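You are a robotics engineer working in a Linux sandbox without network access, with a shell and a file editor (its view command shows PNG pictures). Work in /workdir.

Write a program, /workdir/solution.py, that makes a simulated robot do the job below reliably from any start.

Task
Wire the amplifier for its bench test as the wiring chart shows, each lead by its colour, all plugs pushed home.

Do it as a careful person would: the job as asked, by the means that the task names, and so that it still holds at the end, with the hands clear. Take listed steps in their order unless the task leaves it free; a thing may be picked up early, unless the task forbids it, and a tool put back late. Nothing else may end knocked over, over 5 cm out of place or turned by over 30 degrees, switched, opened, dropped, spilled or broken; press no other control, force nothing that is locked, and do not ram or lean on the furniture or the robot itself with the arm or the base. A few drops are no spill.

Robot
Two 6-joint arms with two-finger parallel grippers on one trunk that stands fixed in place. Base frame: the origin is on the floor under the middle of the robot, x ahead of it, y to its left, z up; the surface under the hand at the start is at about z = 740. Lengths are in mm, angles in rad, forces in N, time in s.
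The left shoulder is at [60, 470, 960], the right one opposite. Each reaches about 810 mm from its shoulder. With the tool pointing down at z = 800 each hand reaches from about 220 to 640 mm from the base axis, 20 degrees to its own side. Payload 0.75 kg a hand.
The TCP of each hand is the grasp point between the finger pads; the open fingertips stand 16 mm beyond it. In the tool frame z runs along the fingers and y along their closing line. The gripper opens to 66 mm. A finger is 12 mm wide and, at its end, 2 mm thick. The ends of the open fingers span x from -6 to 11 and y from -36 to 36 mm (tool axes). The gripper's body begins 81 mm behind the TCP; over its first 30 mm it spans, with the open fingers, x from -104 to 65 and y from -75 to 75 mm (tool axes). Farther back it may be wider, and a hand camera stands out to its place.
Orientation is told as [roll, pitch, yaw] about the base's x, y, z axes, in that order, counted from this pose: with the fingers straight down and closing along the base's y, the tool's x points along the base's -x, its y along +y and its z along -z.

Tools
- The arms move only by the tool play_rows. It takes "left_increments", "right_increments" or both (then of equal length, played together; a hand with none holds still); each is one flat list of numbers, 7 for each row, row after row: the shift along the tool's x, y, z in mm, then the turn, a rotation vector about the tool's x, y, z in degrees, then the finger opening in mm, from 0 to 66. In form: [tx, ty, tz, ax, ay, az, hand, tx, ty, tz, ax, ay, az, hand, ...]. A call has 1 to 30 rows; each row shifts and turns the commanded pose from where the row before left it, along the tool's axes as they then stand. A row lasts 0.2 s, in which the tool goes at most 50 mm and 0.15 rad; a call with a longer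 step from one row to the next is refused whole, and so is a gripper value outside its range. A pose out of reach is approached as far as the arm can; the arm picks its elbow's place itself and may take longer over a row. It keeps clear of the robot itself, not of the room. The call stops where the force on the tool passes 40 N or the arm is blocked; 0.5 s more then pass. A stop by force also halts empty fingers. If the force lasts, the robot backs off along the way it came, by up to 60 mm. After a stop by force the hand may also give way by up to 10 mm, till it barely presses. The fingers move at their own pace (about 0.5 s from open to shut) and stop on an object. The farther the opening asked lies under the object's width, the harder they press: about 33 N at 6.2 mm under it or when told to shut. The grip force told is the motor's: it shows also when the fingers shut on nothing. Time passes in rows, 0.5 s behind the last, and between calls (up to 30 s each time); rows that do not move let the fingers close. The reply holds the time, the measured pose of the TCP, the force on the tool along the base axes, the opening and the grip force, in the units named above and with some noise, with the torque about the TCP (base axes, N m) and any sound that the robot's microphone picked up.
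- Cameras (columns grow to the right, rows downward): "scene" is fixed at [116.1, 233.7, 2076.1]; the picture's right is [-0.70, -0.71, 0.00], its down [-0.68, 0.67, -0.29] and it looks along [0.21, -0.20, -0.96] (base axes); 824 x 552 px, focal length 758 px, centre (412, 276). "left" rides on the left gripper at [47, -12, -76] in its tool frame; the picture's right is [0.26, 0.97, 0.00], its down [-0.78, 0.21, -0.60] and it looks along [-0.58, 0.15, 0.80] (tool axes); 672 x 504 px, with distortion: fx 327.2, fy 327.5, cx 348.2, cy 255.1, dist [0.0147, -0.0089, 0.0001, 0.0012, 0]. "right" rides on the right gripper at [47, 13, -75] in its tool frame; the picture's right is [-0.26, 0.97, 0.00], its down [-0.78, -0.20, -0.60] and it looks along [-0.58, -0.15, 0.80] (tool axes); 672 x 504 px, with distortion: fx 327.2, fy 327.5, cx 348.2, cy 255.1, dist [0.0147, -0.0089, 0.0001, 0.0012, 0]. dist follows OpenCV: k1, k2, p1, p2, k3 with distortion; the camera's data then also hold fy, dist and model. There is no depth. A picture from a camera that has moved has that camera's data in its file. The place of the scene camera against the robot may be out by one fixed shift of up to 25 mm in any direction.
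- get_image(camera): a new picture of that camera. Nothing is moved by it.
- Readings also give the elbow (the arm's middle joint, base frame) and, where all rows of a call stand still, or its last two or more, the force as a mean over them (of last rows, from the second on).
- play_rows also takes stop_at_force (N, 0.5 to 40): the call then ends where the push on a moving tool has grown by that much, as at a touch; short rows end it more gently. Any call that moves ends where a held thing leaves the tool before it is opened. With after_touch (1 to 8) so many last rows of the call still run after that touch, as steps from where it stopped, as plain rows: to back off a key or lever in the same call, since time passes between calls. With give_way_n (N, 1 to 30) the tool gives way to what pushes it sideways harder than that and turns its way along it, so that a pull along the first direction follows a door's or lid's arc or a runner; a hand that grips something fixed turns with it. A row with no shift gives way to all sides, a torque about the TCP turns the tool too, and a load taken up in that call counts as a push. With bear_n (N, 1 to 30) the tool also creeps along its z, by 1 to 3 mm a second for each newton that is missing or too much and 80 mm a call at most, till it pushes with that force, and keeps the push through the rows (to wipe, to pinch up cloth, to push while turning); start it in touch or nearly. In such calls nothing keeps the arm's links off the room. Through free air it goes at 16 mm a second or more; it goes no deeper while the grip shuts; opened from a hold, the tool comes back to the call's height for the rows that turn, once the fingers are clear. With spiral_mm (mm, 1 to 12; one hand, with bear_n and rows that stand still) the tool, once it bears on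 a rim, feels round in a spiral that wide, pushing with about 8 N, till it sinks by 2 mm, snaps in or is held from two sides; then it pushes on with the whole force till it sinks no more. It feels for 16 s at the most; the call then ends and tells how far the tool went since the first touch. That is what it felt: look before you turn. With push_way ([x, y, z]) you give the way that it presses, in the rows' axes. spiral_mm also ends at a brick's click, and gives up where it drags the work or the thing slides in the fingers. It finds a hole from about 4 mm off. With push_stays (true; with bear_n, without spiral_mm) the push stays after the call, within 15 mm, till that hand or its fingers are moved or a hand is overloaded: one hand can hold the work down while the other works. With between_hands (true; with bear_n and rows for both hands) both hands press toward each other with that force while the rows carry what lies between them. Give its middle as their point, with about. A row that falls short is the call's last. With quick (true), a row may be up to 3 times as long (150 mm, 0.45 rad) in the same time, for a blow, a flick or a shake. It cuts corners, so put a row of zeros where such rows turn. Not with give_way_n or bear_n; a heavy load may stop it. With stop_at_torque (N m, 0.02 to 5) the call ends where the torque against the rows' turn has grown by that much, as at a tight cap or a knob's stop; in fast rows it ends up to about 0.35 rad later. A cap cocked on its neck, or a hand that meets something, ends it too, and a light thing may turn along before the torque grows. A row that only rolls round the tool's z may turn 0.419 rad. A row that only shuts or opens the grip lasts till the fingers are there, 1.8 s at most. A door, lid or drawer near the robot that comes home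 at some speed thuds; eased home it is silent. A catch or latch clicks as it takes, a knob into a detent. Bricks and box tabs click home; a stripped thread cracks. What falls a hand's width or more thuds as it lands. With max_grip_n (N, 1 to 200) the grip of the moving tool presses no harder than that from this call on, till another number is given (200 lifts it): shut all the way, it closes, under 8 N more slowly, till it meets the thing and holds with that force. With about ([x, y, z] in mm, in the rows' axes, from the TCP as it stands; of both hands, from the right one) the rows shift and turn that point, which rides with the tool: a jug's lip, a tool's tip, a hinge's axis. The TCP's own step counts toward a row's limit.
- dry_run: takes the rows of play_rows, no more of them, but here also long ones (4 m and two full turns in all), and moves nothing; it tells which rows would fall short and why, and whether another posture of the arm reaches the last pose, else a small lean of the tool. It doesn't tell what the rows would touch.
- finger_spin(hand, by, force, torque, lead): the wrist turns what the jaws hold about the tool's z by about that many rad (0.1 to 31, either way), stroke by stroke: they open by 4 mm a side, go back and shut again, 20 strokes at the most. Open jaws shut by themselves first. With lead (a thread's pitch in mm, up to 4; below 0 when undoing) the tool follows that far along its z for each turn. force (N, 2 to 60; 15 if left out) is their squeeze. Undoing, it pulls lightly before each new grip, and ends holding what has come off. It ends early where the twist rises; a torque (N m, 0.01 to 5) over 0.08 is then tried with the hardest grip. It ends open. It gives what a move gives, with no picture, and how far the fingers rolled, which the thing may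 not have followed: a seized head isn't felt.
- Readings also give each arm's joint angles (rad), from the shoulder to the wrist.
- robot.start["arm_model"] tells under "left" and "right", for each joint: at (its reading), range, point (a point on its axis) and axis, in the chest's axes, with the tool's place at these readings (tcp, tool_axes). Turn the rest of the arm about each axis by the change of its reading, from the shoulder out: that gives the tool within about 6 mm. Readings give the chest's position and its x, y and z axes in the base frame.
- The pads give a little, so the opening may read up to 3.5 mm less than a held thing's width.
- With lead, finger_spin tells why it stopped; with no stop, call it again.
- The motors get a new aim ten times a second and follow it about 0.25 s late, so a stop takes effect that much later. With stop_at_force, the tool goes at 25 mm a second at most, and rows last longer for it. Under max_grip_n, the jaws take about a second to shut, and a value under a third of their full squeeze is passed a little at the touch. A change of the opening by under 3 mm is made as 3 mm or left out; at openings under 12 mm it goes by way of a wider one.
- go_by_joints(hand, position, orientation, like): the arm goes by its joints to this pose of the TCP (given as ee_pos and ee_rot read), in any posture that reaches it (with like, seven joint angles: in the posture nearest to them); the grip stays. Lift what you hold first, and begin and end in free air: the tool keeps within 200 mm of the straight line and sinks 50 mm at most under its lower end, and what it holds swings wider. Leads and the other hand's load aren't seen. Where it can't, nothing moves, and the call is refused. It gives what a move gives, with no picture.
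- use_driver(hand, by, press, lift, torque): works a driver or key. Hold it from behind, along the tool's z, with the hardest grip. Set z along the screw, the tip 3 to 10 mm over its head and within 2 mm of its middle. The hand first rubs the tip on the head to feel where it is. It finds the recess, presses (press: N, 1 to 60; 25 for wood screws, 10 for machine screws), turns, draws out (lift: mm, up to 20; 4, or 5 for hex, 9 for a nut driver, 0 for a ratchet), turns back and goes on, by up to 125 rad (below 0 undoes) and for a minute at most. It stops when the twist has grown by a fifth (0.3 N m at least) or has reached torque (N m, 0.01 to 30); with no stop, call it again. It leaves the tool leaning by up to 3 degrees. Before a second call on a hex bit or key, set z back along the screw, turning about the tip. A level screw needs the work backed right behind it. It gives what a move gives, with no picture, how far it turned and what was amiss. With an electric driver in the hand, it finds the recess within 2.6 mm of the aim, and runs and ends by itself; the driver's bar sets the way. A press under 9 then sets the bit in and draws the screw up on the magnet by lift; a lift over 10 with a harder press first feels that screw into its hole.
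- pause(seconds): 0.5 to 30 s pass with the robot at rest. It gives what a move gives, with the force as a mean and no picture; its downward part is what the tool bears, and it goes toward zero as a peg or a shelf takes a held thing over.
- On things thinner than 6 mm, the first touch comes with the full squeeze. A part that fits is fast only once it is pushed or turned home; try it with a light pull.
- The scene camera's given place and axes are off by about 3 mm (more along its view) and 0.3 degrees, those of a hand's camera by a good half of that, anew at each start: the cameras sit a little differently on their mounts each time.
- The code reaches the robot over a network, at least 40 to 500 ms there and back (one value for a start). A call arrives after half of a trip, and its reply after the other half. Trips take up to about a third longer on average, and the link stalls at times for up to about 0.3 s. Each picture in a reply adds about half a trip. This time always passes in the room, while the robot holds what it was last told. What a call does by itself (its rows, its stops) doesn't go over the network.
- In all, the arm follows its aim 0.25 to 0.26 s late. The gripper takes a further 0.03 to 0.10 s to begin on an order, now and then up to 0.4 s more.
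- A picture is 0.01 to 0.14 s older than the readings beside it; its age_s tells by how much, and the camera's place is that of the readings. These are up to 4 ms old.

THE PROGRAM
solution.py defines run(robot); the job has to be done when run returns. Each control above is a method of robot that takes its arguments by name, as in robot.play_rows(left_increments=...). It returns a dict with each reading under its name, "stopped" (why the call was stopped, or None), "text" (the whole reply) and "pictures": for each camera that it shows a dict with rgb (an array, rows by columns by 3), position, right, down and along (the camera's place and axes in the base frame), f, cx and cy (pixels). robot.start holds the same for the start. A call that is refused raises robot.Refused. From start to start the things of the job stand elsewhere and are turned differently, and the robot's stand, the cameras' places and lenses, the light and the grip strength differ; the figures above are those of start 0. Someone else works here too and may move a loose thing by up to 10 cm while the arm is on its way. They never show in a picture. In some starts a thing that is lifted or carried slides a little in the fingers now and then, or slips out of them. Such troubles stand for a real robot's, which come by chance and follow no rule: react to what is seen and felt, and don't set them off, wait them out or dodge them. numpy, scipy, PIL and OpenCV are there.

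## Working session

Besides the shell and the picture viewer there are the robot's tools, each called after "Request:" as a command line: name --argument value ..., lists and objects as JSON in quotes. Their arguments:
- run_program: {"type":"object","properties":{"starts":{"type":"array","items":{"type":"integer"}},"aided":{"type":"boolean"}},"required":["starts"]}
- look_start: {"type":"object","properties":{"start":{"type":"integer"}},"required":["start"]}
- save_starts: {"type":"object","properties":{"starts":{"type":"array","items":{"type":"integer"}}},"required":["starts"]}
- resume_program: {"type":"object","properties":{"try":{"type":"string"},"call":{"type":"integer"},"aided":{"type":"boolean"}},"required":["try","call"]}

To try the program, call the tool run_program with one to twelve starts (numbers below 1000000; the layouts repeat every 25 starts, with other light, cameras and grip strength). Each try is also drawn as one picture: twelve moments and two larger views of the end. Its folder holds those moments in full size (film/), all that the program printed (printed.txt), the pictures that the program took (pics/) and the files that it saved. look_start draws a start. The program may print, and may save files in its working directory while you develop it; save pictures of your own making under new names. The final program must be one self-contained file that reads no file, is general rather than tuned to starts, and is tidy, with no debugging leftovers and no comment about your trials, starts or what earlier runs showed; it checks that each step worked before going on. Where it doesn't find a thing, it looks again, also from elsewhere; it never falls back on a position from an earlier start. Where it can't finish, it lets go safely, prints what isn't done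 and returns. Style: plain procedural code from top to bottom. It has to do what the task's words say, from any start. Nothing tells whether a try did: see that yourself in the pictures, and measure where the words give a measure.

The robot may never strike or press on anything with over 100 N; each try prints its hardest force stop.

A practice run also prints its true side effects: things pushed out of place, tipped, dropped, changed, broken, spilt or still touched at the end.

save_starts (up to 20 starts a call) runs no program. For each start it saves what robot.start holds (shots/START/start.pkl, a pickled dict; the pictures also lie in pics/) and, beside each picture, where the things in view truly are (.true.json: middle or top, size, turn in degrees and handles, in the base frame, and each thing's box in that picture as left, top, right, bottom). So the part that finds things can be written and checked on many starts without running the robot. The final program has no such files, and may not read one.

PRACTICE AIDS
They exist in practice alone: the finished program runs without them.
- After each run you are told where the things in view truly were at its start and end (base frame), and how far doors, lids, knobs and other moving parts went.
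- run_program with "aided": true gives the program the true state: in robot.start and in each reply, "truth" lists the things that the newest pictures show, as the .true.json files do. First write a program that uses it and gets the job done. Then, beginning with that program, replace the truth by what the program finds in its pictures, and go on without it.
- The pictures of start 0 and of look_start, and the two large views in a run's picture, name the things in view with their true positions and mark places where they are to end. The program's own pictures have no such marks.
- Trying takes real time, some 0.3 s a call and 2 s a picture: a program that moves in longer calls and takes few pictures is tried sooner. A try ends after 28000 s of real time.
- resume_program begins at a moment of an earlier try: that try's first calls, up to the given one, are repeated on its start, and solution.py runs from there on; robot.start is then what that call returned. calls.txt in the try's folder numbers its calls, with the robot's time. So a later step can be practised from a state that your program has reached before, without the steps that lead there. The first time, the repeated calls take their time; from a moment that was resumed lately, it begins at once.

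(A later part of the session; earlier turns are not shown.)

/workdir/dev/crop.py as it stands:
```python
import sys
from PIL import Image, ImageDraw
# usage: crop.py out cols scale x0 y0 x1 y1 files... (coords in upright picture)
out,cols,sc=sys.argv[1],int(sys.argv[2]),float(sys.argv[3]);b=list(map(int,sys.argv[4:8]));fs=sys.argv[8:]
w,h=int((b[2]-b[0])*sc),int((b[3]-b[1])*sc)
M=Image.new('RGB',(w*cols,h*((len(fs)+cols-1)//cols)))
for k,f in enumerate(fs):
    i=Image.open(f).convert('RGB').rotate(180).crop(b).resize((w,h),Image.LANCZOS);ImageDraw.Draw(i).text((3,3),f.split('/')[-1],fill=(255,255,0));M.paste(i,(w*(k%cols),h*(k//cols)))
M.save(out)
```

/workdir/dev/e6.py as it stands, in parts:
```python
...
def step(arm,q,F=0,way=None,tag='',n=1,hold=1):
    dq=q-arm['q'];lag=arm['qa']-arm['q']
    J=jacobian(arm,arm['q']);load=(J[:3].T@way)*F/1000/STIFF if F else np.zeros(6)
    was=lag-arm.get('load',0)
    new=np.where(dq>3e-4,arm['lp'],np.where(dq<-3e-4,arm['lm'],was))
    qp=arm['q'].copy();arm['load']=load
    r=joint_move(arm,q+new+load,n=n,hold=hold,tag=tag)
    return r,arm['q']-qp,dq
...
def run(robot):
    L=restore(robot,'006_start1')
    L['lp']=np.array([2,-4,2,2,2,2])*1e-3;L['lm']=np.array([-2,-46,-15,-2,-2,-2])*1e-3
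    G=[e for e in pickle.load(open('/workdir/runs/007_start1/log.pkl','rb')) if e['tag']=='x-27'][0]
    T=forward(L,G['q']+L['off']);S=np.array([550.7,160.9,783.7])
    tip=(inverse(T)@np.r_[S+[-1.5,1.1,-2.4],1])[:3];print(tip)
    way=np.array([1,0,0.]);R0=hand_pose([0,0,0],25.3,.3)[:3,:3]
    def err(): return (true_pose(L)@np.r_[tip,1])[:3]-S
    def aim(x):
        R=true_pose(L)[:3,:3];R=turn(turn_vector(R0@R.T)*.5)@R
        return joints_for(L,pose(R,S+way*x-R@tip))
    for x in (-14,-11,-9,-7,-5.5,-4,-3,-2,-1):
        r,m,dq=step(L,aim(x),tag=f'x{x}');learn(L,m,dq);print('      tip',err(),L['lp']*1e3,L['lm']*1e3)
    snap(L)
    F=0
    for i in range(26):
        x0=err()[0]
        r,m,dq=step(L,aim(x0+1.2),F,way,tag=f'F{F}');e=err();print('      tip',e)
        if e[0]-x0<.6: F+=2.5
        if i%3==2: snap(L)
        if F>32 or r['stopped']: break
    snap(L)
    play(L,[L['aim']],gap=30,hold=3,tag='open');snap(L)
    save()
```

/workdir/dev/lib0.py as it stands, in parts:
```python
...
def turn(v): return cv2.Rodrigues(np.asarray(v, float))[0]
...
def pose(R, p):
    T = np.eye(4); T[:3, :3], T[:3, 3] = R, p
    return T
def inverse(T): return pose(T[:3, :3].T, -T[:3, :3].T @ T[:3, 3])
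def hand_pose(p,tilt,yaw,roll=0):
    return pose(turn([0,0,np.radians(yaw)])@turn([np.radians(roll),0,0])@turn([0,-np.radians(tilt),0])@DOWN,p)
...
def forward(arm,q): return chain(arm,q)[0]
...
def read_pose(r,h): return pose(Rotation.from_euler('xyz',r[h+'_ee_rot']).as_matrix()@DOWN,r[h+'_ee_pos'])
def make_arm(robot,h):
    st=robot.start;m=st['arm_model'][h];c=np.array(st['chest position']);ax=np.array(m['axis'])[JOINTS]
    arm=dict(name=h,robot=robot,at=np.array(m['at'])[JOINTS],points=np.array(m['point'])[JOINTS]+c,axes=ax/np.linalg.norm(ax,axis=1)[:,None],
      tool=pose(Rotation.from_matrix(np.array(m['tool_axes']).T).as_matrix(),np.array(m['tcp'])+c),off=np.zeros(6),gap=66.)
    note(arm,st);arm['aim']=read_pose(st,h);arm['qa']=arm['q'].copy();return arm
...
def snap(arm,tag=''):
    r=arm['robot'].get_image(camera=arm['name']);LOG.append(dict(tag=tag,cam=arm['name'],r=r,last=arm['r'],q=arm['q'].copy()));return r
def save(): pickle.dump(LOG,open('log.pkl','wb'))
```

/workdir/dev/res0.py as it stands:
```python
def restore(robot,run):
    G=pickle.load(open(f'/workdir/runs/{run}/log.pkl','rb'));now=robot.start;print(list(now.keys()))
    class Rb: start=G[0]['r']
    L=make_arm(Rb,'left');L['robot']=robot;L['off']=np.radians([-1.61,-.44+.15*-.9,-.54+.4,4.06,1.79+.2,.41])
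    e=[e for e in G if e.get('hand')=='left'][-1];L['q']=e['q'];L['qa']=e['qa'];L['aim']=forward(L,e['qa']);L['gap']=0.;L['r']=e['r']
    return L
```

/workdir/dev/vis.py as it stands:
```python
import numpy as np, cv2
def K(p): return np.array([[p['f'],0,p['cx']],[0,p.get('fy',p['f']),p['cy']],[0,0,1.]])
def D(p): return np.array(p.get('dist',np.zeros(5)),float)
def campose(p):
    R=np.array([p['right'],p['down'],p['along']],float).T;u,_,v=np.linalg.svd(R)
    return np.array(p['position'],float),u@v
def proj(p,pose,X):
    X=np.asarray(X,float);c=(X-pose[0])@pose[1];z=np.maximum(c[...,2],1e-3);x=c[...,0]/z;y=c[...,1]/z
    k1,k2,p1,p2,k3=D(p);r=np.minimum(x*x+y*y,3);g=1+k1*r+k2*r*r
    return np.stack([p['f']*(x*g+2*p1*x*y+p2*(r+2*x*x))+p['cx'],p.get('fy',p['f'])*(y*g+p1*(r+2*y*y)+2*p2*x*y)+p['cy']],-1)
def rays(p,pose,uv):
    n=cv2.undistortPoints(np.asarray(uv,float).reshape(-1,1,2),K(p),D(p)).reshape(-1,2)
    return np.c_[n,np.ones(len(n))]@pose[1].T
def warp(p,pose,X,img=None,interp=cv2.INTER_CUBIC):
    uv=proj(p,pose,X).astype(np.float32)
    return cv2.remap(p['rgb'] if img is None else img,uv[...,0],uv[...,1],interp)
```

Request:
resume_program --try "006_start1" --call 71

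```text
start 1: the program ran to its end; ended at 129 s after 35 calls; force stops 0; side effects: blue lead b is still touched; picture: runs/009_start1/film.png
truly, at the start (base frame, mm): red lead middle [481.0, 22.0, 743.0]; red plug middle [519.0, -109.0, 746.0], turned -8.0 degrees; red plug middle [483.0, -97.0, 746.0], turned 153.0 degrees; blue lead middle [447.0, 132.0, 743.0]; blue plug middle [465.0, -5.0, 746.0], turned 82.0 degrees; blue plug middle [427.0, -4.0, 746.0], turned 9.0 degrees; yellow lead middle [253.0, 71.0, 742.0]; yellow plug middle [333.0, -42.0, 746.0], turned -161.0 degrees; yellow plug middle [299.0, -60.0, 746.0], turned -161.0 degrees; green lead middle [482.0, -362.0, 743.0]; green plug middle [494.0, -216.0, 747.0], turned 9.0 degrees; green plug middle [456.0, -218.0, 747.0], turned 176.0 degrees; black lead middle [281.0, -332.0, 743.0]; black plug middle [342.0, -210.0, 746.0], turned -9.0 degrees; black plug middle [306.0, -198.0, 746.0], turned 151.0 degrees; wiring chart middle [760.0, -176.0, 891.0], turned -87.0 degrees
truly, at the end (base frame, mm): red lead middle [478.0, 25.0, 743.0]; red plug middle [519.0, -109.0, 746.0], turned -10.0 degrees; red plug middle [477.0, -89.0, 746.0], turned 137.0 degrees; blue lead middle [456.0, 162.0, 748.0]; blue plug middle [465.0, -5.0, 746.0], turned 10.0 degrees; blue plug middle [534.0, 160.0, 777.0], turned -169.0 degrees; yellow lead middle [253.0, 71.0, 742.0]; yellow plug middle [333.0, -42.0, 746.0], turned -161.0 degrees; yellow plug middle [299.0, -60.0, 746.0], turned -161.0 degrees; green lead middle [482.0, -362.0, 743.0]; green plug middle [494.0, -216.0, 747.0], turned 9.0 degrees; green plug middle [456.0, -218.0, 747.0], turned 176.0 degrees; black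 lead middle [281.0, -332.0, 743.0]; black plug middle [342.0, -210.0, 746.0], turned -9.0 degrees; black plug middle [306.0, -198.0, 746.0], turned 151.0 degrees; finger link middle [368.0, -685.0, 778.0], turned 90.0 degrees
.61 795.49] rot=[  0.29 -25.1   -0.02] dq=[-0.7  0.5 -1.7  1.8  1.8 -5.1] lag=[-19.7  -8.6 -20.4 -14.5  -4.1   2. ] F=[-14.8, 3.5, 2.6] gap=11.8 gf=33.3  
      tip [ 3.66  0.65 -1.06]
F12.5 t=116.1 p=[526.73 160.63 794.98] rot=[  0.39 -25.15  -0.08] dq=[-1.8  5.3 -8.2 -0.3  2.5 -3.1] lag=[-22.6 -14.2 -15.5 -16.5  -6.9   5. ] F=[-17.5, 7.2, 2.9] gap=11.8 gf=32.9  
      tip [ 5.55  0.68 -1.54]
F12.5 t=117.2 p=[527.35 160.47 795.17] rot=[  0.38 -25.27  -0.07] dq=[-0.1  0.8 -1.7 -2.2 -0.4  1.5] lag=[-24.6 -15.1 -22.2 -12.7  -3.4  -4. ] F=[-17.8, 3.9, 1.8] gap=11.8 gf=33.1  
      tip [ 6.2   0.52 -1.29]
F12.5 t=118.5 p=[527.57 160.39 795.17] rot=[  0.5  -25.08   0.02] dq=[-0.1  2.4 -5.8  3.8  7.1 -2.5] lag=[-25.1 -11.8 -18.4 -17.2 -10.6  -1.6] F=[-23.3, 8.6, 3.8] gap=11.8 gf=33.3  
      tip [ 6.37  0.54 -1.38]
F15.0 t=119.5 p=[527.57 160.29 795.27] rot=[  0.5  -25.08   0.02] dq=[ 0.2 -0.  -0.4  0.2  0.4 -0.1] lag=[-29.6 -52.9 -23.  -18.8 -13.5  -3. ] F=[-14.8, 1.3, -6.1] gap=11.8 gf=33.5  
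      tip [ 6.37  0.43 -1.28]
F17.5 t=120.6 p=[527.65 160.22 795.39] rot=[  0.27 -24.95   0.29] dq=[-1.1 -0.1 -1.1  5.7  0.4 -1.6] lag=[-32.7 -53.8 -23.6 -27.9 -15.4  -1.4] F=[-18.2, 1.1, -5.9] gap=11.8 gf=32.9  
      tip [ 6.42  0.42 -1.23]
F20.0 t=121.9 p=[527.63 160.22 795.49] rot=[  0.23 -24.94   0.51] dq=[ 0.2  0.1 -0.7 -0.3  1.4  3.8] lag=[-37.8 -54.9 -25.2 -31.  -18.3  -6.1] F=[-24.3, 5.2, -6.1] gap=11.8 gf=32.8  
      tip [ 6.4   0.51 -1.14]
F22.5 t=122.9 p=[527.73 160.31 795.59] rot=[  0.12 -24.94   0.68] dq=[-0.5 -0.4  0.3  1.  -0.6  1.4] lag=[-41.4 -55.2 -27.6 -35.4 -18.5  -5.5] F=[-17.3, -4.4, -6.1] gap=11.8 gf=32.9  
      tip [ 6.49  0.64 -1.04]
F25.0 t=124.0 p=[528.03 160.31 795.59] rot=[  0.11 -24.94   0.62] dq=[-0.5  0.5 -1.   0.9 -0.2 -2.2] lag=[-45.3 -56.6 -28.7 -38.1 -20.   -2.6] F=[-28.5, 4.4, -7.4] gap=11.8 gf=33.3  
      tip [ 6.8   0.61 -1.04]
F27.5 t=125.3 p=[528.04 160.26 795.61] rot=[  0.04 -24.82   0.39] dq=[-1.3 -0.6  0.3  5.8 -1.7 -9.5] lag=[-48.7 -56.9 -31.9 -46.5 -19.8   5.3] F=[-28.6, 3.4, -7.6] gap=11.8 gf=33.3  
      tip [ 6.78  0.4  -1.08]
F30.0 t=126.5 p=[528.11 160.35 795.71] rot=[  0.   -24.81   0.78] dq=[ 0.4  0.7 -1.8 -1.2  3.1  7.2] lag=[-53.5 -58.4 -31.3 -45.7 -25.6  -3. ] F=[-28.2, 0.5, -6.3] gap=11.8 gf=33.2  
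      tip [ 6.83  0.68 -1.  ]
open t=128.4 p=[543.73 169.41 803.25] rot=[ -0.05 -26.76   0.62] dq=[-26.8  -4.  -10.5 -25.2 -17.3 -11. ] lag=[-26.6 -54.5 -20.8 -20.5  -8.3   8. ] F=[-13.3, 0.0, -9.2] gap=30.0 gf=1.1
```

```bash
cd /workdir; cut -c1-230 runs/009_start1/printed.txt; python3 dev/crop.py v/m1.png 5 2.5 250 215 400 375 runs/009_start1/pics/*_left.png
```

```text
['stopped', 'text', 'clock', 'left_ee_pos', 'left_ee_rot', 'left_contact_force', 'left_ft_torque', 'left_finger_gap', 'left_grip_force', 'left_joint angles', 'left_elbow', 'right_ee_pos', 'right_ee_rot', 'right_contact_force', 'ri
[-21.27   0.83  24.16]
x-14 t=98.5 p=[507.23 161.91 796.07] rot=[  0.3  -24.93   0.37] dq=[  7.7 -13.5  20.3  -4.5  -3.5  15.1] lag=[  5.5 -45.   -0.5  -5.6  -3.3   5.6] F=[9.2, -8.2, -6.6] gap=11.8 gf=33.3  
      tip [-14.01   2.16  -0.56] [ 3.73 -4.    0.22  2.    2.    3.09] [ -2.   -45.2  -15.    -3.07  -2.4   -2.  ]
x-11 t=99.5 p=[509.49 159.95 797.55] rot=[  0.05 -25.2    0.37] dq=[-0.2  2.6 -9.7  1.2 -0.  -3.1] lag=[ -2.6   0.5 -20.3   3.4   4.5  -4.4] F=[-8.1, 7.3, 2.2] gap=11.8 gf=33.2  
      tip [-11.69   0.09   1.05] [ 3.73 -0.36  0.22  2.42  2.76  3.09] [ -2.31 -45.2  -18.72  -3.07  -2.4   -2.73]
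x-9 t=100.6 p=[513.17 159.22 796.87] rot=[ -0.1  -25.17   0.46] dq=[ -4.4   9.8 -16.7   7.5   3.2 -10.3] lag=[ -1.4  -2.8 -11.9  -3.2   1.3   1.7] F=[-8.9, 6.9, 3.0] gap=11.8 gf=32.8  
      tip [-8.01 -0.66  0.35] [ 3.73 -2.29  0.22  0.74  2.76  3.09] [ -1.85 -45.2  -13.95  -3.07  -2.4   -1.4 ]
x-7 t=101.6 p=[514.05 159.93 796.17] rot=[  0.02 -25.18   0.47] dq=[-1.7  2.6 -2.3 -1.4  0.8 -0.3] lag=[ -2.3  -3.4 -12.6  -3.   -4.7  -3.2] F=[-8.0, 6.8, 2.1] gap=11.8 gf=32.9  
      tip [-7.13  0.11 -0.34] [ 3.73 -3.2   0.22  0.74  2.76  3.09] [ -2.05 -45.2  -13.03  -3.04  -3.1   -1.93]
x-5.5 t=102.7 p=[514.83 160.74 796.07] rot=[  0.01 -25.18   0.47] dq=[-2.3  0.4 -0.3  0.8 -1.  -2.7] lag=[ -1.8  -1.1 -18.4   1.7   4.8  -4.7] F=[-8.5, 5.7, 2.5] gap=11.8 gf=33.0  
      tip [-6.35  0.91 -0.44] [ 3.73 -1.56  0.22  1.03  3.36  3.09] [ -1.9  -45.2  -16.79  -3.04  -3.1   -2.76]
x-4 t=103.8 p=[517.78 159.45 795.48] rot=[ -0.19 -25.28   0.47] dq=[ -2.5   8.1 -13.    4.1  -0.4  -7. ] lag=[ -1.1  -4.4 -15.4   0.3   7.8  -3.2] F=[-9.0, 6.7, 2.6] gap=11.8 gf=32.9  
      tip [-3.38 -0.46 -0.98] [ 3.73 -3.86  0.22  0.83  4.68  3.09] [ -1.5  -45.2  -15.84  -3.04  -3.1   -2.88]
x-3 t=104.8 p=[518.58 159.2  797.16] rot=[  0.07 -25.28   0.28] dq=[ 0.3  0.1 -7.   1.4  9.1 -5.6] lag=[ -2.7 -46.9  -9.6   0.1  -1.8  -0.5] F=[-0.5, 0.9, -5.5] gap=11.8 gf=33.7  
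      tip [-2.58 -0.69  0.69] [ 3.73 -3.86  0.22  0.6   2.72  3.09] [ -2.08 -46.53 -11.48  -3.04  -3.1   -2.18]
x-2 t=105.9 p=[518.38 159.92 795.77] rot=[  0.19 -25.23   0.24] dq=[-0.5  1.8  1.8 -2.3 -1.5  1.6] lag=[-3.6 -4.6 -0.8  2.2 -4.6 -4.8] F=[2.1, -2.3, 3.7] gap=11.8 gf=33.2  
      tip [-2.78  0.05 -0.72] [ 3.73 -4.44 -0.5   0.6   2.72  3.09] [ -2.83 -46.53 -11.48  -3.04  -3.55  -2.97]
x-1 t=106.9 p=[519.68 160.   796.28] rot=[  0.23 -24.98   0.15] dq=[ -2.9   2.6  -8.7  10.4   6.7 -13.8] lag=[-2.6 -5.2 -9.  -6.  -2.5  4.7] F=[-9.1, 6.9, 3.2] gap=11.8 gf=32.9  
      tip [-1.54  0.1  -0.33] [ 3.73 -5.04 -0.5  -1.36  1.16  3.09] [ -2.69 -46.53  -9.78  -3.04  -3.55  -0.66]
F0 t=108.2 p=[521.47 159.8  796.17] rot=[ -0.06 -25.27   0.45] dq=[-1.7  2.3 -2.5 -3.7 -5.4  6. ] lag=[-2.2 -6.3 -9.4 -0.8 -0.2 -2. ] F=[-3.8, 1.2, 2.6] gap=11.8 gf=32.9  
      tip [ 0.3  -0.07 -0.29]
F0 t=109.3 p=[521.67 160.   795.98] rot=[ -0.06 -25.27   0.45] dq=[-0.6  0.5 -0.1 -0.  -0.6 -0.4] lag=[ -3.8  -3.7 -14.3   0.5   3.4  -5.2] F=[-7.8, 5.0, 2.3] gap=11.8 gf=33.2  
      tip [ 0.51  0.13 -0.49]
F2.5 t=110.4 p=[522.23 160.45 795.79] rot=[  0.04 -25.16   0.22] dq=[-1.9  1.2 -2.3  4.   1.3 -8.9] lag=[ -6.4  -5.4 -14.6  -6.6   1.    3.1] F=[-8.8, 5.6, 2.1] gap=11.8 gf=32.9  
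      tip [ 1.05  0.51 -0.74]
F5.0 t=111.6 p=[523.82 160.4  795.27] rot=[  0.15 -25.27   0.34] dq=[-0.6  5.1 -7.4 -3.6  3.1  3.5] lag=[-11.  -10.2 -11.9  -3.6  -1.9  -5.7] F=[-10.3, 5.2, 1.9] gap=11.8 gf=33.2  
      tip [ 2.66  0.56 -1.19]
F5.0 t=112.7 p=[524.31 160.29 795.27] rot=[  0.14 -25.27   0.33] dq=[-0.5  1.2 -2.5  1.   0.9 -1.7] lag=[-11.8  -7.5 -16.8  -4.9   0.5  -5.1] F=[-14.2, 7.5, 4.2] gap=11.8 gf=32.8  
      tip [ 3.15  0.45 -1.19]
F7.5 t=113.8 p=[524.58 160.44 795.38] rot=[  0.19 -25.15   0.15] dq=[-1.2  0.4 -1.8  4.5  1.5 -7.9] lag=[-15.5  -7.7 -18.8 -11.8  -1.8   1.2] F=[-14.8, 6.6, 2.7] gap=11.8 gf=33.1  
      tip [ 3.39  0.52 -1.14]
F10.0 t=115.0 p=[524.85 160.61 795.49] rot=[  0.29 -25.1   -0.02] dq=[-0.7  0.5 -1.7  1.8  1.8 -5.1] lag=[-19.7  -8.6 -20.4 -14.5  -4.1   2. ] F=[-14.8, 3.5, 2.6] gap=11.8 gf=33.3  
      tip [ 3.66  0.65 -1.06]
F12.5 t=116.1 p=[526.73 160.63 794.98] rot=[  0.39 -25.15  -0.08] dq=[-1.8  5.3 -8.2 -0.3  2.5 -3.1] lag=[-22.6 -14.2 -15.5 -16.5  -6.9   5. ] F=[-17.5, 7.2, 2.9] gap=11.8 gf=32.9  
      tip [ 5.55  0.68 -1.54]
F12.5 t=117.2 p=[527.35 160.47 795.17] rot=[  0.38 -25.27  -0.07] dq=[-0.1  0.8 -1.7 -2.2 -0.4  1.5] lag=[-24.6 -15.1 -22.2 -12.7  -3.4  -4. ] F=[-17.8, 3.9, 1.8] gap=11.8 gf=33.1  
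      tip [ 6.2   0.52 -1.29]
F12.5 t=118.5 p=[527.57 160.39 795.17] rot=[  0.5  -25.08   0.02] dq=[-0.1  2.4 -5.8  3.8  7.1 -2.5] lag=[-25.1 -11.8 -18.4 -17.2 -10.6  -1.6] F=[-23.3, 8.6, 3.8] gap=11.8 gf=33.3  
      tip [ 6.37  0.54 -1.38]
F15.0 t=119.5 p=[527.57 160.29 795.27] rot=[  0.5  -25.08   0.02] dq=[ 0.2 -0.  -0.4  0.2  0.4 -0.1] lag=[-29.6 -52.9 -23.  -18.8 -13.5  -3. ] F=[-14.8, 1.3, -6.1] gap=11.8 gf=33.5  
      tip [ 6.37  0.43 -1.28]
F17.5 t=120.6 p=[527.65 160.22 795.39] rot=[  0.27 -24.95   0.29] dq=[-1.1 -0.1 -1.1  5.7  0.4 -1.6] lag=[-32.7 -53.8 -23.6 -27.9 -15.4  -1.4] F=[-18.2, 1.1, -5.9] gap=11.8 gf=32.9  
      tip [ 6.42  0.42 -1.23]
F20.0 t=121.9 p=[527.63 160.22 795.49] rot=[  0.23 -24.94   0.51] dq=[ 0.2  0.1 -0.7 -0.3  1.4  3.8] lag=[-37.8 -54.9 -25.2 -31.  -18.3  -6.1] F=[-24.3, 5.2, -6.1] gap=11.8 gf=32.8  
      tip [ 6.4   0.51 -1.14]
F22.5 t=122.9 p=[527.73 160.31 795.59] rot=[  0.12 -24.94   0.68] dq=[-0.5 -0.4  0.3  1.  -0.6  1.4] lag=[-41.4 -55.2 -27.6 -35.4 -18.5  -5.5] F=[-17.3, -4.4, -6.1] gap=11.8 gf=32.9  
      tip [ 6.49  0.64 -1.04]
F25.0 t=124.0 p=[528.03 160.31 795.59] rot=[  0.11 -24.94   0.62] dq=[-0.5  0.5 -1.   0.9 -0.2 -2.2] lag=[-45.3 -56.6 -28.7 -38.1 -20.   -2.6] F=[-28.5, 4.4, -7.4] gap=11.8 gf=33.3  
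      tip [ 6.8   0.61 -1.04]
F27.5 t=125.3 p=[528.04 160.26 795.61] rot=[  0.04 -24.82   0.39] dq=[-1.3 -0.6  0.3  5.8 -1.7 -9.5] lag=[-48.7 -56.9 -31.9 -46.5 -19.8   5.3] F=[-28.6, 3.4, -7.6] gap=11.8 gf=33.3  
      tip [ 6.78  0.4  -1.08]
F30.0 t=126.5 p=[528.11 160.35 795.71] rot=[  0.   -24.81   0.78] dq=[ 0.4  0.7 -1.8 -1.2  3.1  7.2] lag=[-53.5 -58.4 -31.3 -45.7 -25.6  -3. ] F=[-28.2, 0.5, -6.3] gap=11.8 gf=33.2  
      tip [ 6.83  0.68 -1.  ]
open t=128.4 p=[543.73 169.41 803.25] rot=[ -0.05 -26.76   0.62] dq=[-26.8  -4.  -10.5 -25.2 -17.3 -11. ] lag=[-26.6 -54.5 -20.8 -20.5  -8.3   8. ] F=[-13.3, 0.0, -9.2] gap=30.0 gf=1.1  
```

View /workdir/v/m1.png

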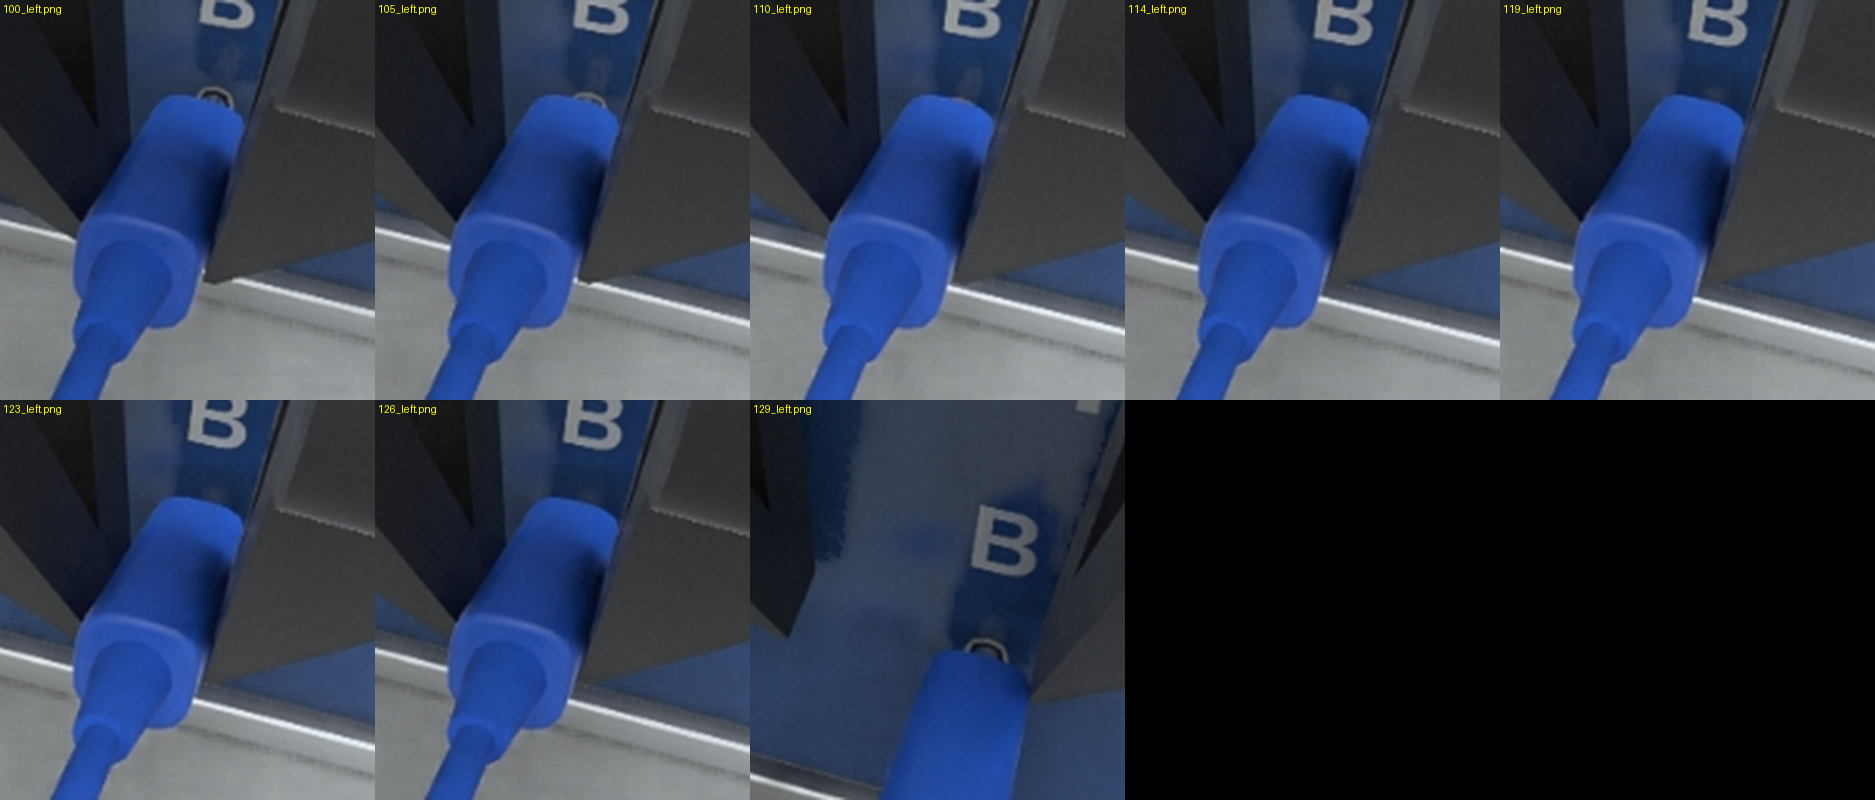

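```bash
cd /workdir; python3 - <<'E'
from PIL import Image
def c(f,b,s):
    i=Image.open(f).convert('RGB').rotate(180).crop(b);return i.resize((int(i.width*s),int(i.height*s)),Image.LANCZOS)
M=Image.new('RGB',(2000,1250))
M.paste(c('runs/006_start1/pics/035_left.png',(460,305,640,425),5),(0,0))
M.paste(c('runs/006_start1/pics/041_left.png',(265,280,365,425),4.2),(900,0))
M.paste(c('runs/006_start1/pics/052_left.png',(270,240,370,385),4.2),(1350,0))
M.paste(c('runs/006_start1/pics/054_left.png',(265,240,365,385),4.2),(0,620))
M.paste(c('runs/006_start1/pics/057_left.png',(265,240,365,385),4.2),(430,620))
M.paste(c('runs/006_start1/pics/059_left.png',(265,240,365,385),4.2),(860,620))
M.paste(c('runs/009_start1/pics/129_left.png',(265,290,400,504),2.9),(1300,620))
M.save('v/m1.png')
E
ls runs/009_start1/film | head -20
```

```text
00_96s.png
01_102s.png
02_102s.png
03_107s.png
04_107s.png
05_114s.png
06_114s.png
07_121s.png
08_121s.png
09_128s.png
10_128s.png
11_129s.png
```

View /workdir/v/m1.png

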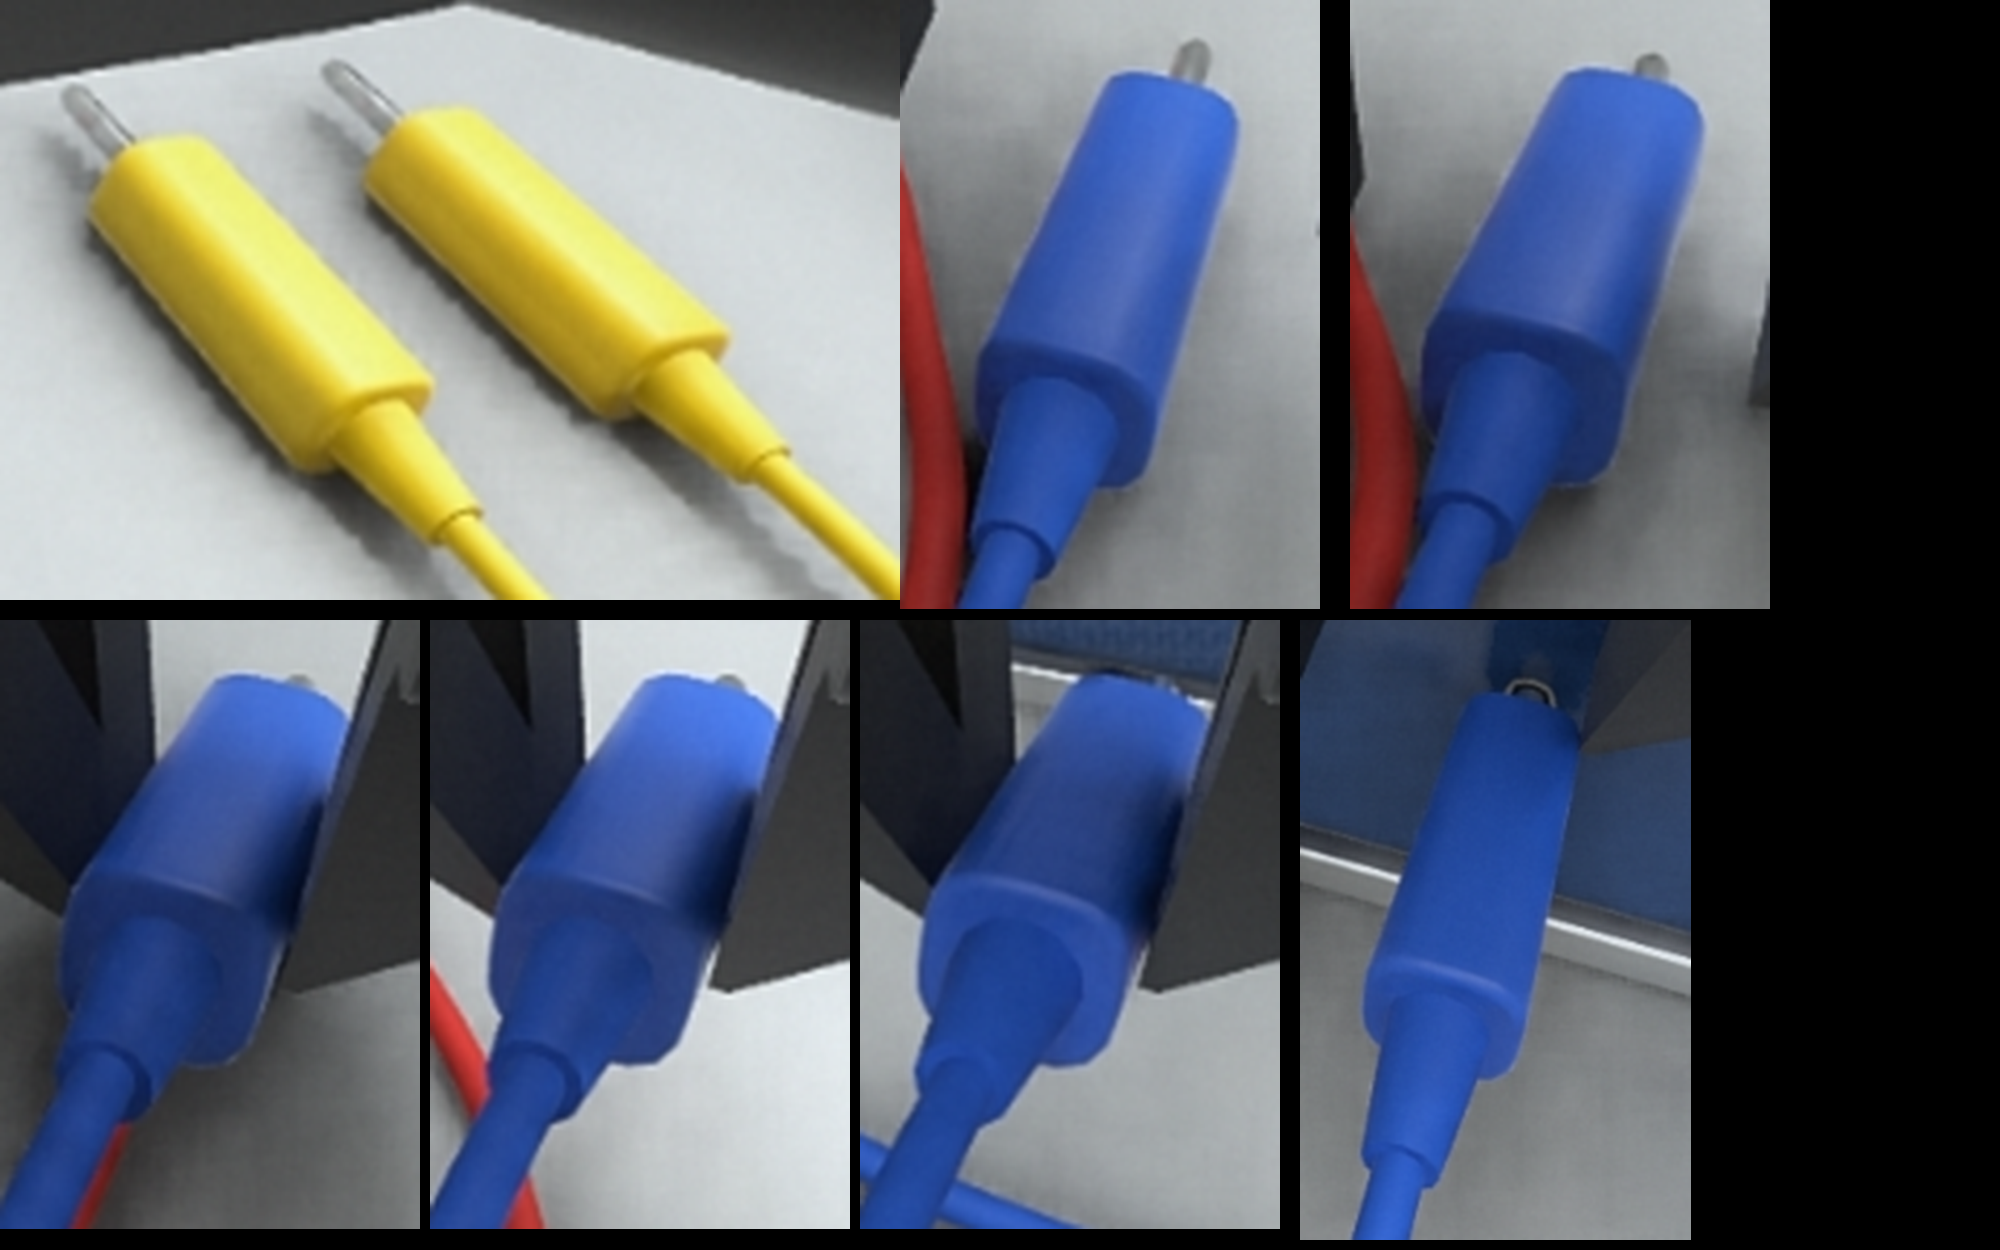

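View /workdir/runs/009_start1/film.png

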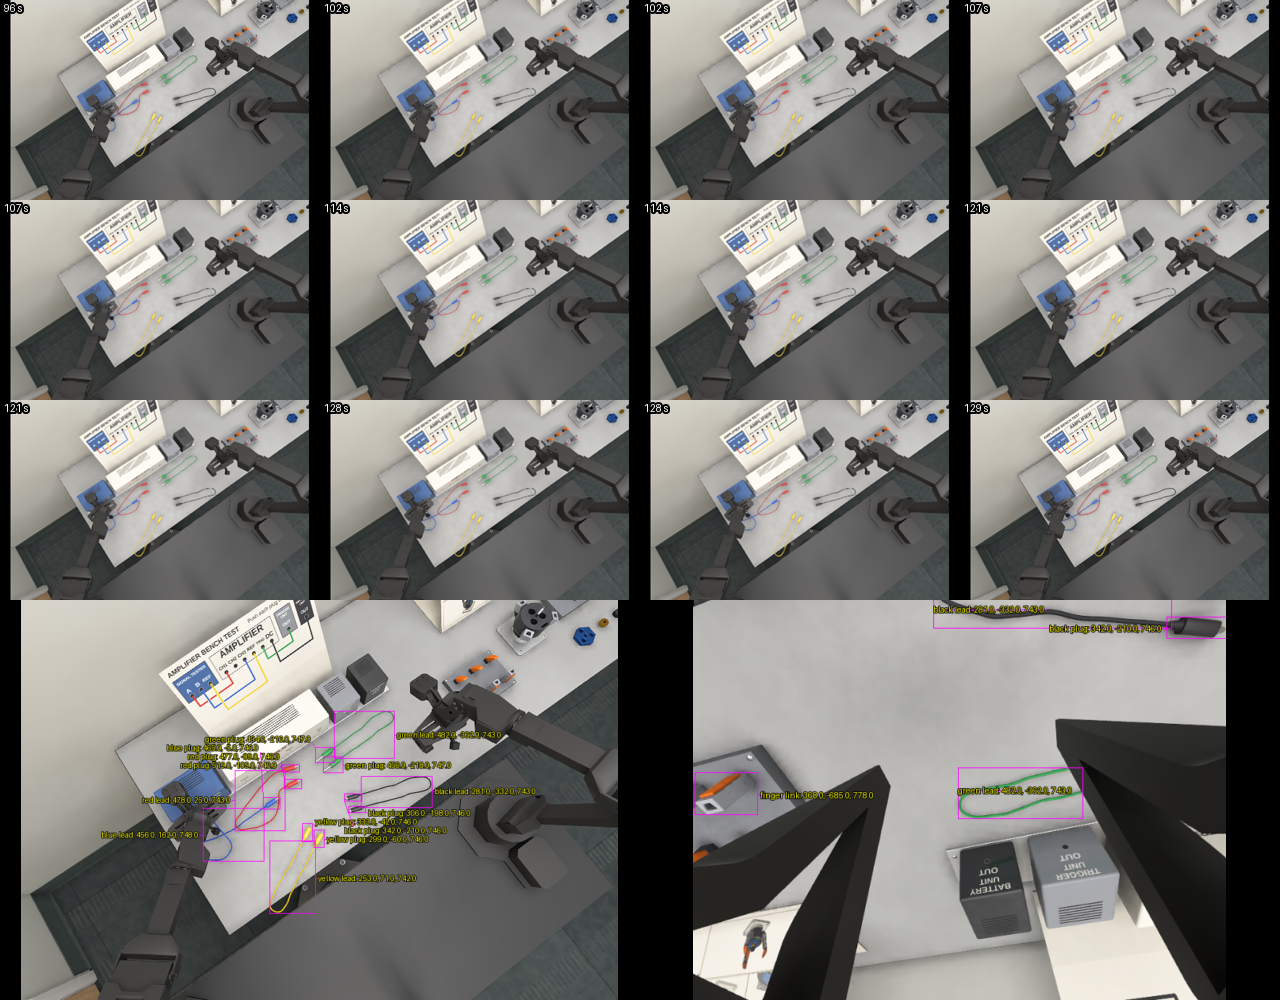

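```bash
cd /workdir; cat > dev/p1.py <<'E'
import sys;exec(open('dev/lib0.py').read());exec(open('dev/vis.py').read())
from scipy.optimize import least_squares
G0=pickle.load(open('runs/006_start1/log.pkl','rb'))
class Rb: start=G0[0]['r']
L=make_arm(Rb,'left');L['off']=np.radians([-1.61,-.575,-.14,4.06,1.99,.41])
def views(run):
    out=[]
    for e in pickle.load(open(f'runs/{run}/log.pkl','rb')):
        if 'cam' in e:
            p=e['r']['pictures'][e['cam']];c,R=campose(p);T=read_pose(e['last'],e['cam']);M=inverse(T)@pose(R,c)
            out.append((e['tag'],p,M,forward(L,e['q']+L['off'])))
    return out
V=views('006_start1');V9=views('009_start1')
for v in V+V9: print(v[0],v[2][:3,3],v[2][:3,2]*100)
a=np.linspace(0,2*np.pi,32,endpoint=False)
def ring(s,r,n=2):
    c,si=np.cos(a),np.sin(a);k=(np.abs(c)**n+np.abs(si)**n)**(-1/n)
    return np.c_[np.full(len(a),s),r*k*c,r*k*si]
def parts(d):
    lb,n,r0,r1,w,e=d
    return [np.vstack([ring(0,w-e,n),ring(-e,w,n),ring(-lb+e,w,n),ring(-lb,w-e,n)]),np.vstack([ring(-lb,r0),ring(-lb-12,r1)]),np.vstack([ring(-lb-12,2),ring(-lb-18,2)])]
def sdist(uv,pts):
    h=pts[cv2.convexHull(pts.astype(np.float32),returnPoints=False)[:,0]];e=np.roll(h,-1,0)-h;n=np.c_[e[:,1],-e[:,0]];n/=np.linalg.norm(n,axis=1)[:,None]+1e-9
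    if ((h.mean(0)-h[0])@n[0])>0:n=-n
    return (uv@n.T-(h*n).sum(1)).max(1)
def plugpose(x): return pose(turn([0,0,x[3]])@turn([0,x[4],0])@turn([x[5],0,0]),x[:3])
def blue(im):
    f=im.astype(float);return np.clip(((f[...,2]-f[...,0]))/(cv2.dilate((f[...,2]-f[...,0]),np.ones((5,5)))+1e-3).clip(35),0,1)
def yellow(im):
    f=im.astype(float);g=f[...,0]-f[...,2];return np.clip(g/(cv2.dilate(g,np.ones((5,5)))).clip(35),0,1)
def setup(p,C,x,d,col):
    P=plugpose(x);pp=[proj(p,(C[:3,3],C[:3,:3]),X@P[:3,:3].T+P[:3,3]) for X in parts(d)]
    g=np.mgrid[0:504,0:672][::-1].reshape(2,-1).T.astype(float);lo=np.vstack(pp).min(0)-10;hi=np.vstack(pp).max(0)+10;g=g[((g>lo)&(g<hi)).all(1)]
    g=g[np.abs(np.minimum(sdist(g,pp[0]),sdist(g,pp[1])))<7]
    return p,C,g,col(p['rgb'])[g[:,1].astype(int),g[:,0].astype(int)]
def res(o,x,d,sig):
    p,C,g,m=o;P=plugpose(x);s=np.min([sdist(g,proj(p,(C[:3,3],C[:3,:3]),X@P[:3,:3].T+P[:3,3])) for X in parts(d)],0)
    return 1/(1+np.exp(np.clip(s/sig,-30,30)))-m
def draw(p,C,x,d,pin=(14,1.75)):
    P=plugpose(x);ps=parts(d)+[np.vstack([ring(0,pin[1]),ring(pin[0]-1.5,pin[1]),ring(pin[0]-.5,pin[1]*.7),ring(pin[0],.3)])]
    pp=[proj(p,(C[:3,3],C[:3,:3]),X@P[:3,:3].T+P[:3,3]) for X in ps];c=(np.vstack(pp).min(0)+np.vstack(pp).max(0))/2;o=(c-70).astype(int).clip(0)
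    im=cv2.resize(p['rgb'][o[1]:o[1]+140,o[0]:o[0]+140],None,fx=4.5,fy=4.5,interpolation=cv2.INTER_CUBIC)
    for u in pp: cv2.polylines(im,[cv2.convexHull((((u-o+.5)*4.5-.5)*16).astype(np.int32))],True,(255,0,255),1,cv2.LINE_AA,4)
    out=np.zeros((630,630,3),np.uint8);out[:im.shape[0],:im.shape[1]]=im;return out[::-1,::-1]
if __name__=='__main__':
    d=np.array([30,4,4.3,2.9,6.5,.7]);x=np.array([428,-17,750,-np.pi/2,0,0])
    Cs=[v[3]@v[2] for v in V]
    for sig in (3,1.5,.6):
        O=[setup(V[i][1],Cs[i],x,d,blue) for i in (0,1,2)]
        r=least_squares(lambda z:np.concatenate([res(o,z[:6],d,sig) for o in O]),x,x_scale=[1,1,1,.03,.03,.1],loss='soft_l1',f_scale=.3);x=r.x;print(x[:3],np.degrees(x[3:]),r.cost)
    # shape from the in-hand view + near views, each with its own pose
    H=hand_pose([0,0,0],25,0)
    xs=[x.copy(),x.copy(),np.array([14,0,-12.5,0,0,0.])];CC=[Cs[1],Cs[2],H@V[4][2]];PP=[V[1][1],V[2][1],V[4][1]]
    for sig in (3,1.5,.6):
        o=setup(PP[2],CC[2],xs[2],d,blue);xs[2]=least_squares(lambda z:res(o,z,d,sig),xs[2],x_scale=[1,1,1,.03,.03,.1],loss='soft_l1',f_scale=.3).x;print(xs[2][:3],np.degrees(xs[2][3:]))
    for it in range(2):
        O=[setup(p,C,x,d,blue) for p,C,x in zip(PP,CC,xs)]
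        f=lambda z:np.concatenate([res(o,z[5+6*i:11+6*i],np.r_[z[:4],6.5,z[4]],.45) for i,o in enumerate(O)])
        r=least_squares(f,np.r_[d[[0,1,2,3,5]],np.ravel(xs)],x_scale=[1,1,.3,.3,.3]+[1,1,1,.03,.03,.1]*3,loss='soft_l1',f_scale=.3);z=r.x;d=np.r_[z[:4],6.5,z[4]];xs=z[5:].reshape(3,6)
        print(d,r.cost);[print(x[:3],np.degrees(x[3:])) for x in xs]
    cv2.imwrite('v/m1.png',np.hstack([draw(p,C,x,d) for p,C,x in zip(PP,CC,xs)])[...,::-1])
E
python3 dev/p1.py
```

```text
above [ 46.47 -12.06 -75.7 ] [-57.74  15.19  80.22]
near [ 46.62 -12.26 -75.61] [-57.62  15.21  80.31]
down [ 46.82 -12.   -75.68] [-57.64  15.14  80.3 ]
closed [ 46.92 -12.21 -75.66] [-57.77  15.26  80.19]
lifted [ 46.83 -12.21 -75.76] [-57.6   15.07  80.34]
carried [ 46.93 -12.78 -75.82] [-57.56  15.12  80.36]
x-60 [ 46.52 -12.94 -75.72] [-57.54  15.26  80.35]
x-45 [ 46.35 -12.89 -75.62] [-57.66  15.16  80.29]
x-38 [ 46.97 -13.04 -75.58] [-57.57  15.38  80.31]
x-33 [ 46.22 -12.59 -75.61] [-57.48  15.19  80.41]
 [ 46.63 -12.38 -75.42] [-57.55  15.22  80.35]
 [ 46.89 -12.77 -75.67] [-57.58  15.27  80.32]
 [ 46.92 -12.72 -75.39] [-57.67  15.25  80.26]
 [ 46.49 -12.7  -75.51] [-57.54  15.29  80.35]
 [ 46.79 -12.71 -75.55] [-57.63  15.37  80.27]
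 [ 46.91 -12.59 -75.67] [-57.62  15.12  80.32]
 [ 46.69 -12.48 -75.69] [-57.61  15.1   80.33]
 [ 46.57 -12.74 -75.7 ] [-57.62  15.16  80.31]
[427.28 -17.5  750.78] [-89.87   2.03   4.68] 133.0569800944463
[427.31 -17.5  750.75] [-89.86   2.19   6.36] 101.87710468514447
[427.32 -17.59 750.63] [-89.89   2.21   6.42] 160.37138785447414
[19.78  0.85 -9.75] [-3.65 -8.23 -3.47]
[ 18.41   0.9  -11.42] [-1.42  3.39  2.26]
[ 17.09   0.56 -10.94] [-1.14  6.02  6.79]
[35.94  3.42  4.9   3.18  6.5  -0.86] 146.17035569736578
[429.15 -32.73 738.19] [-90.09   1.4    0.32]
[429.58 -33.47 740.34] [-90.25   0.15  -1.2 ]
[ 32.     2.92 -20.7 ] [-0.39  6.75  0.72]
[35.96  3.42  4.9   3.18  6.5  -0.86] 143.15827738462616
[429.16 -32.73 738.19] [-90.08   1.45   0.3 ]
[429.57 -33.47 740.34] [-90.25   0.2   -1.23]
[ 31.98   2.93 -20.69] [-0.36  6.82  0.72]
```

View /workdir/v/m1.png

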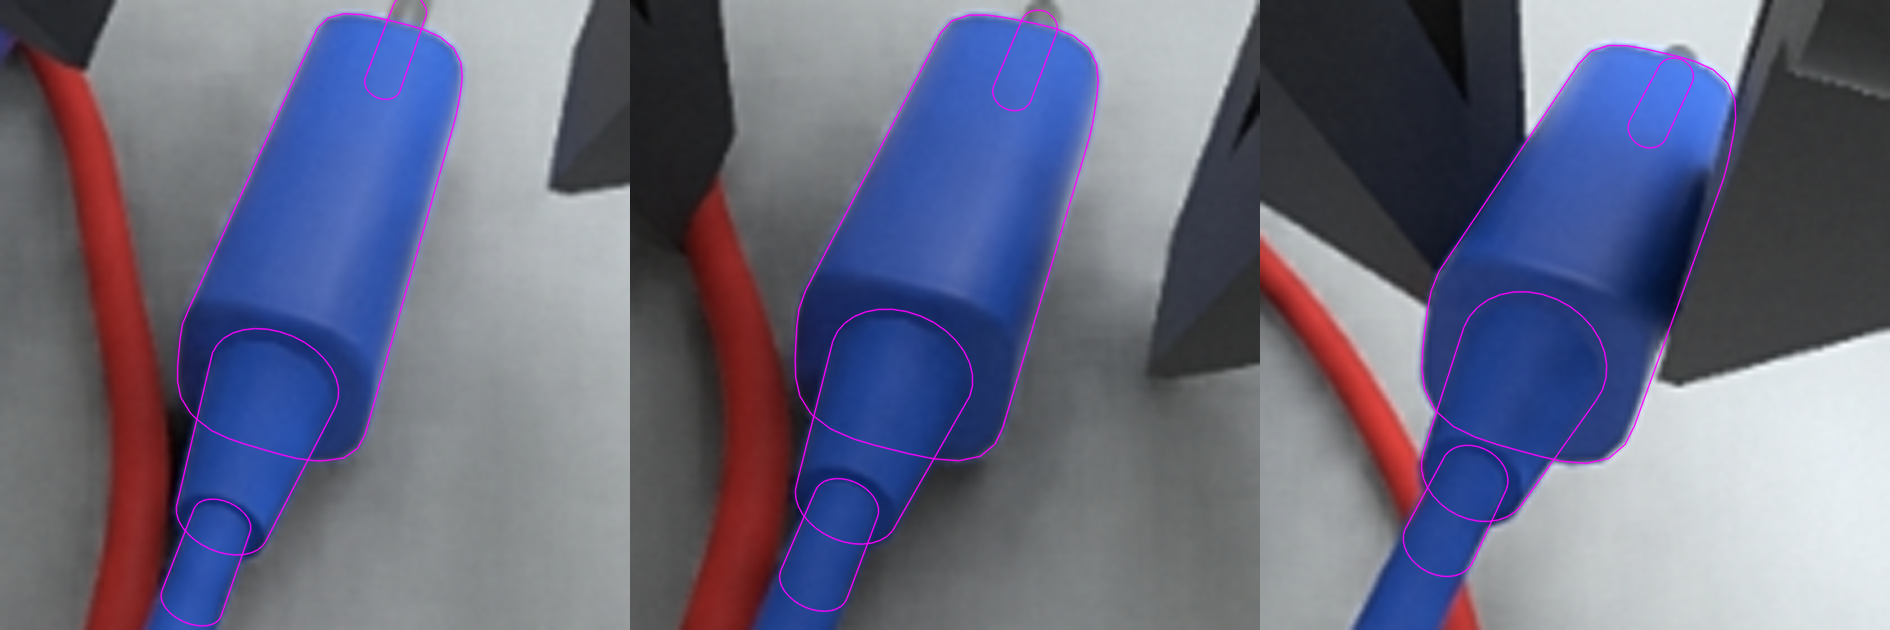

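```bash
cd /workdir; python3 - <<'E'
s=open('dev/e6.py').read()
s=s.replace("hand_pose([0,0,0],25.3,.3)","hand_pose([0,0,0],31,.3)").replace("for x in (-14,-11,","for x in (-16,-16,-14,-11,")
s=s.replace("    dq=q-arm['q'];lag","    dq=q-arm['q']\n    if F and -2e-3<dq[1]<4e-4: dq[1]=4e-4\n    lag")
s=s.replace("    snap(L)\n    play","    snap(L)\n    for f in (F*.5,0): step(L,aim(err()[0]+.5),f,way,tag='relax',n=2);print('      tip',err())\n    play")
open('dev/e7.py','w').write(s)
E
cat dev/lib0.py dev/res0.py dev/e7.py > solution.py
```

```text
(no output)
```

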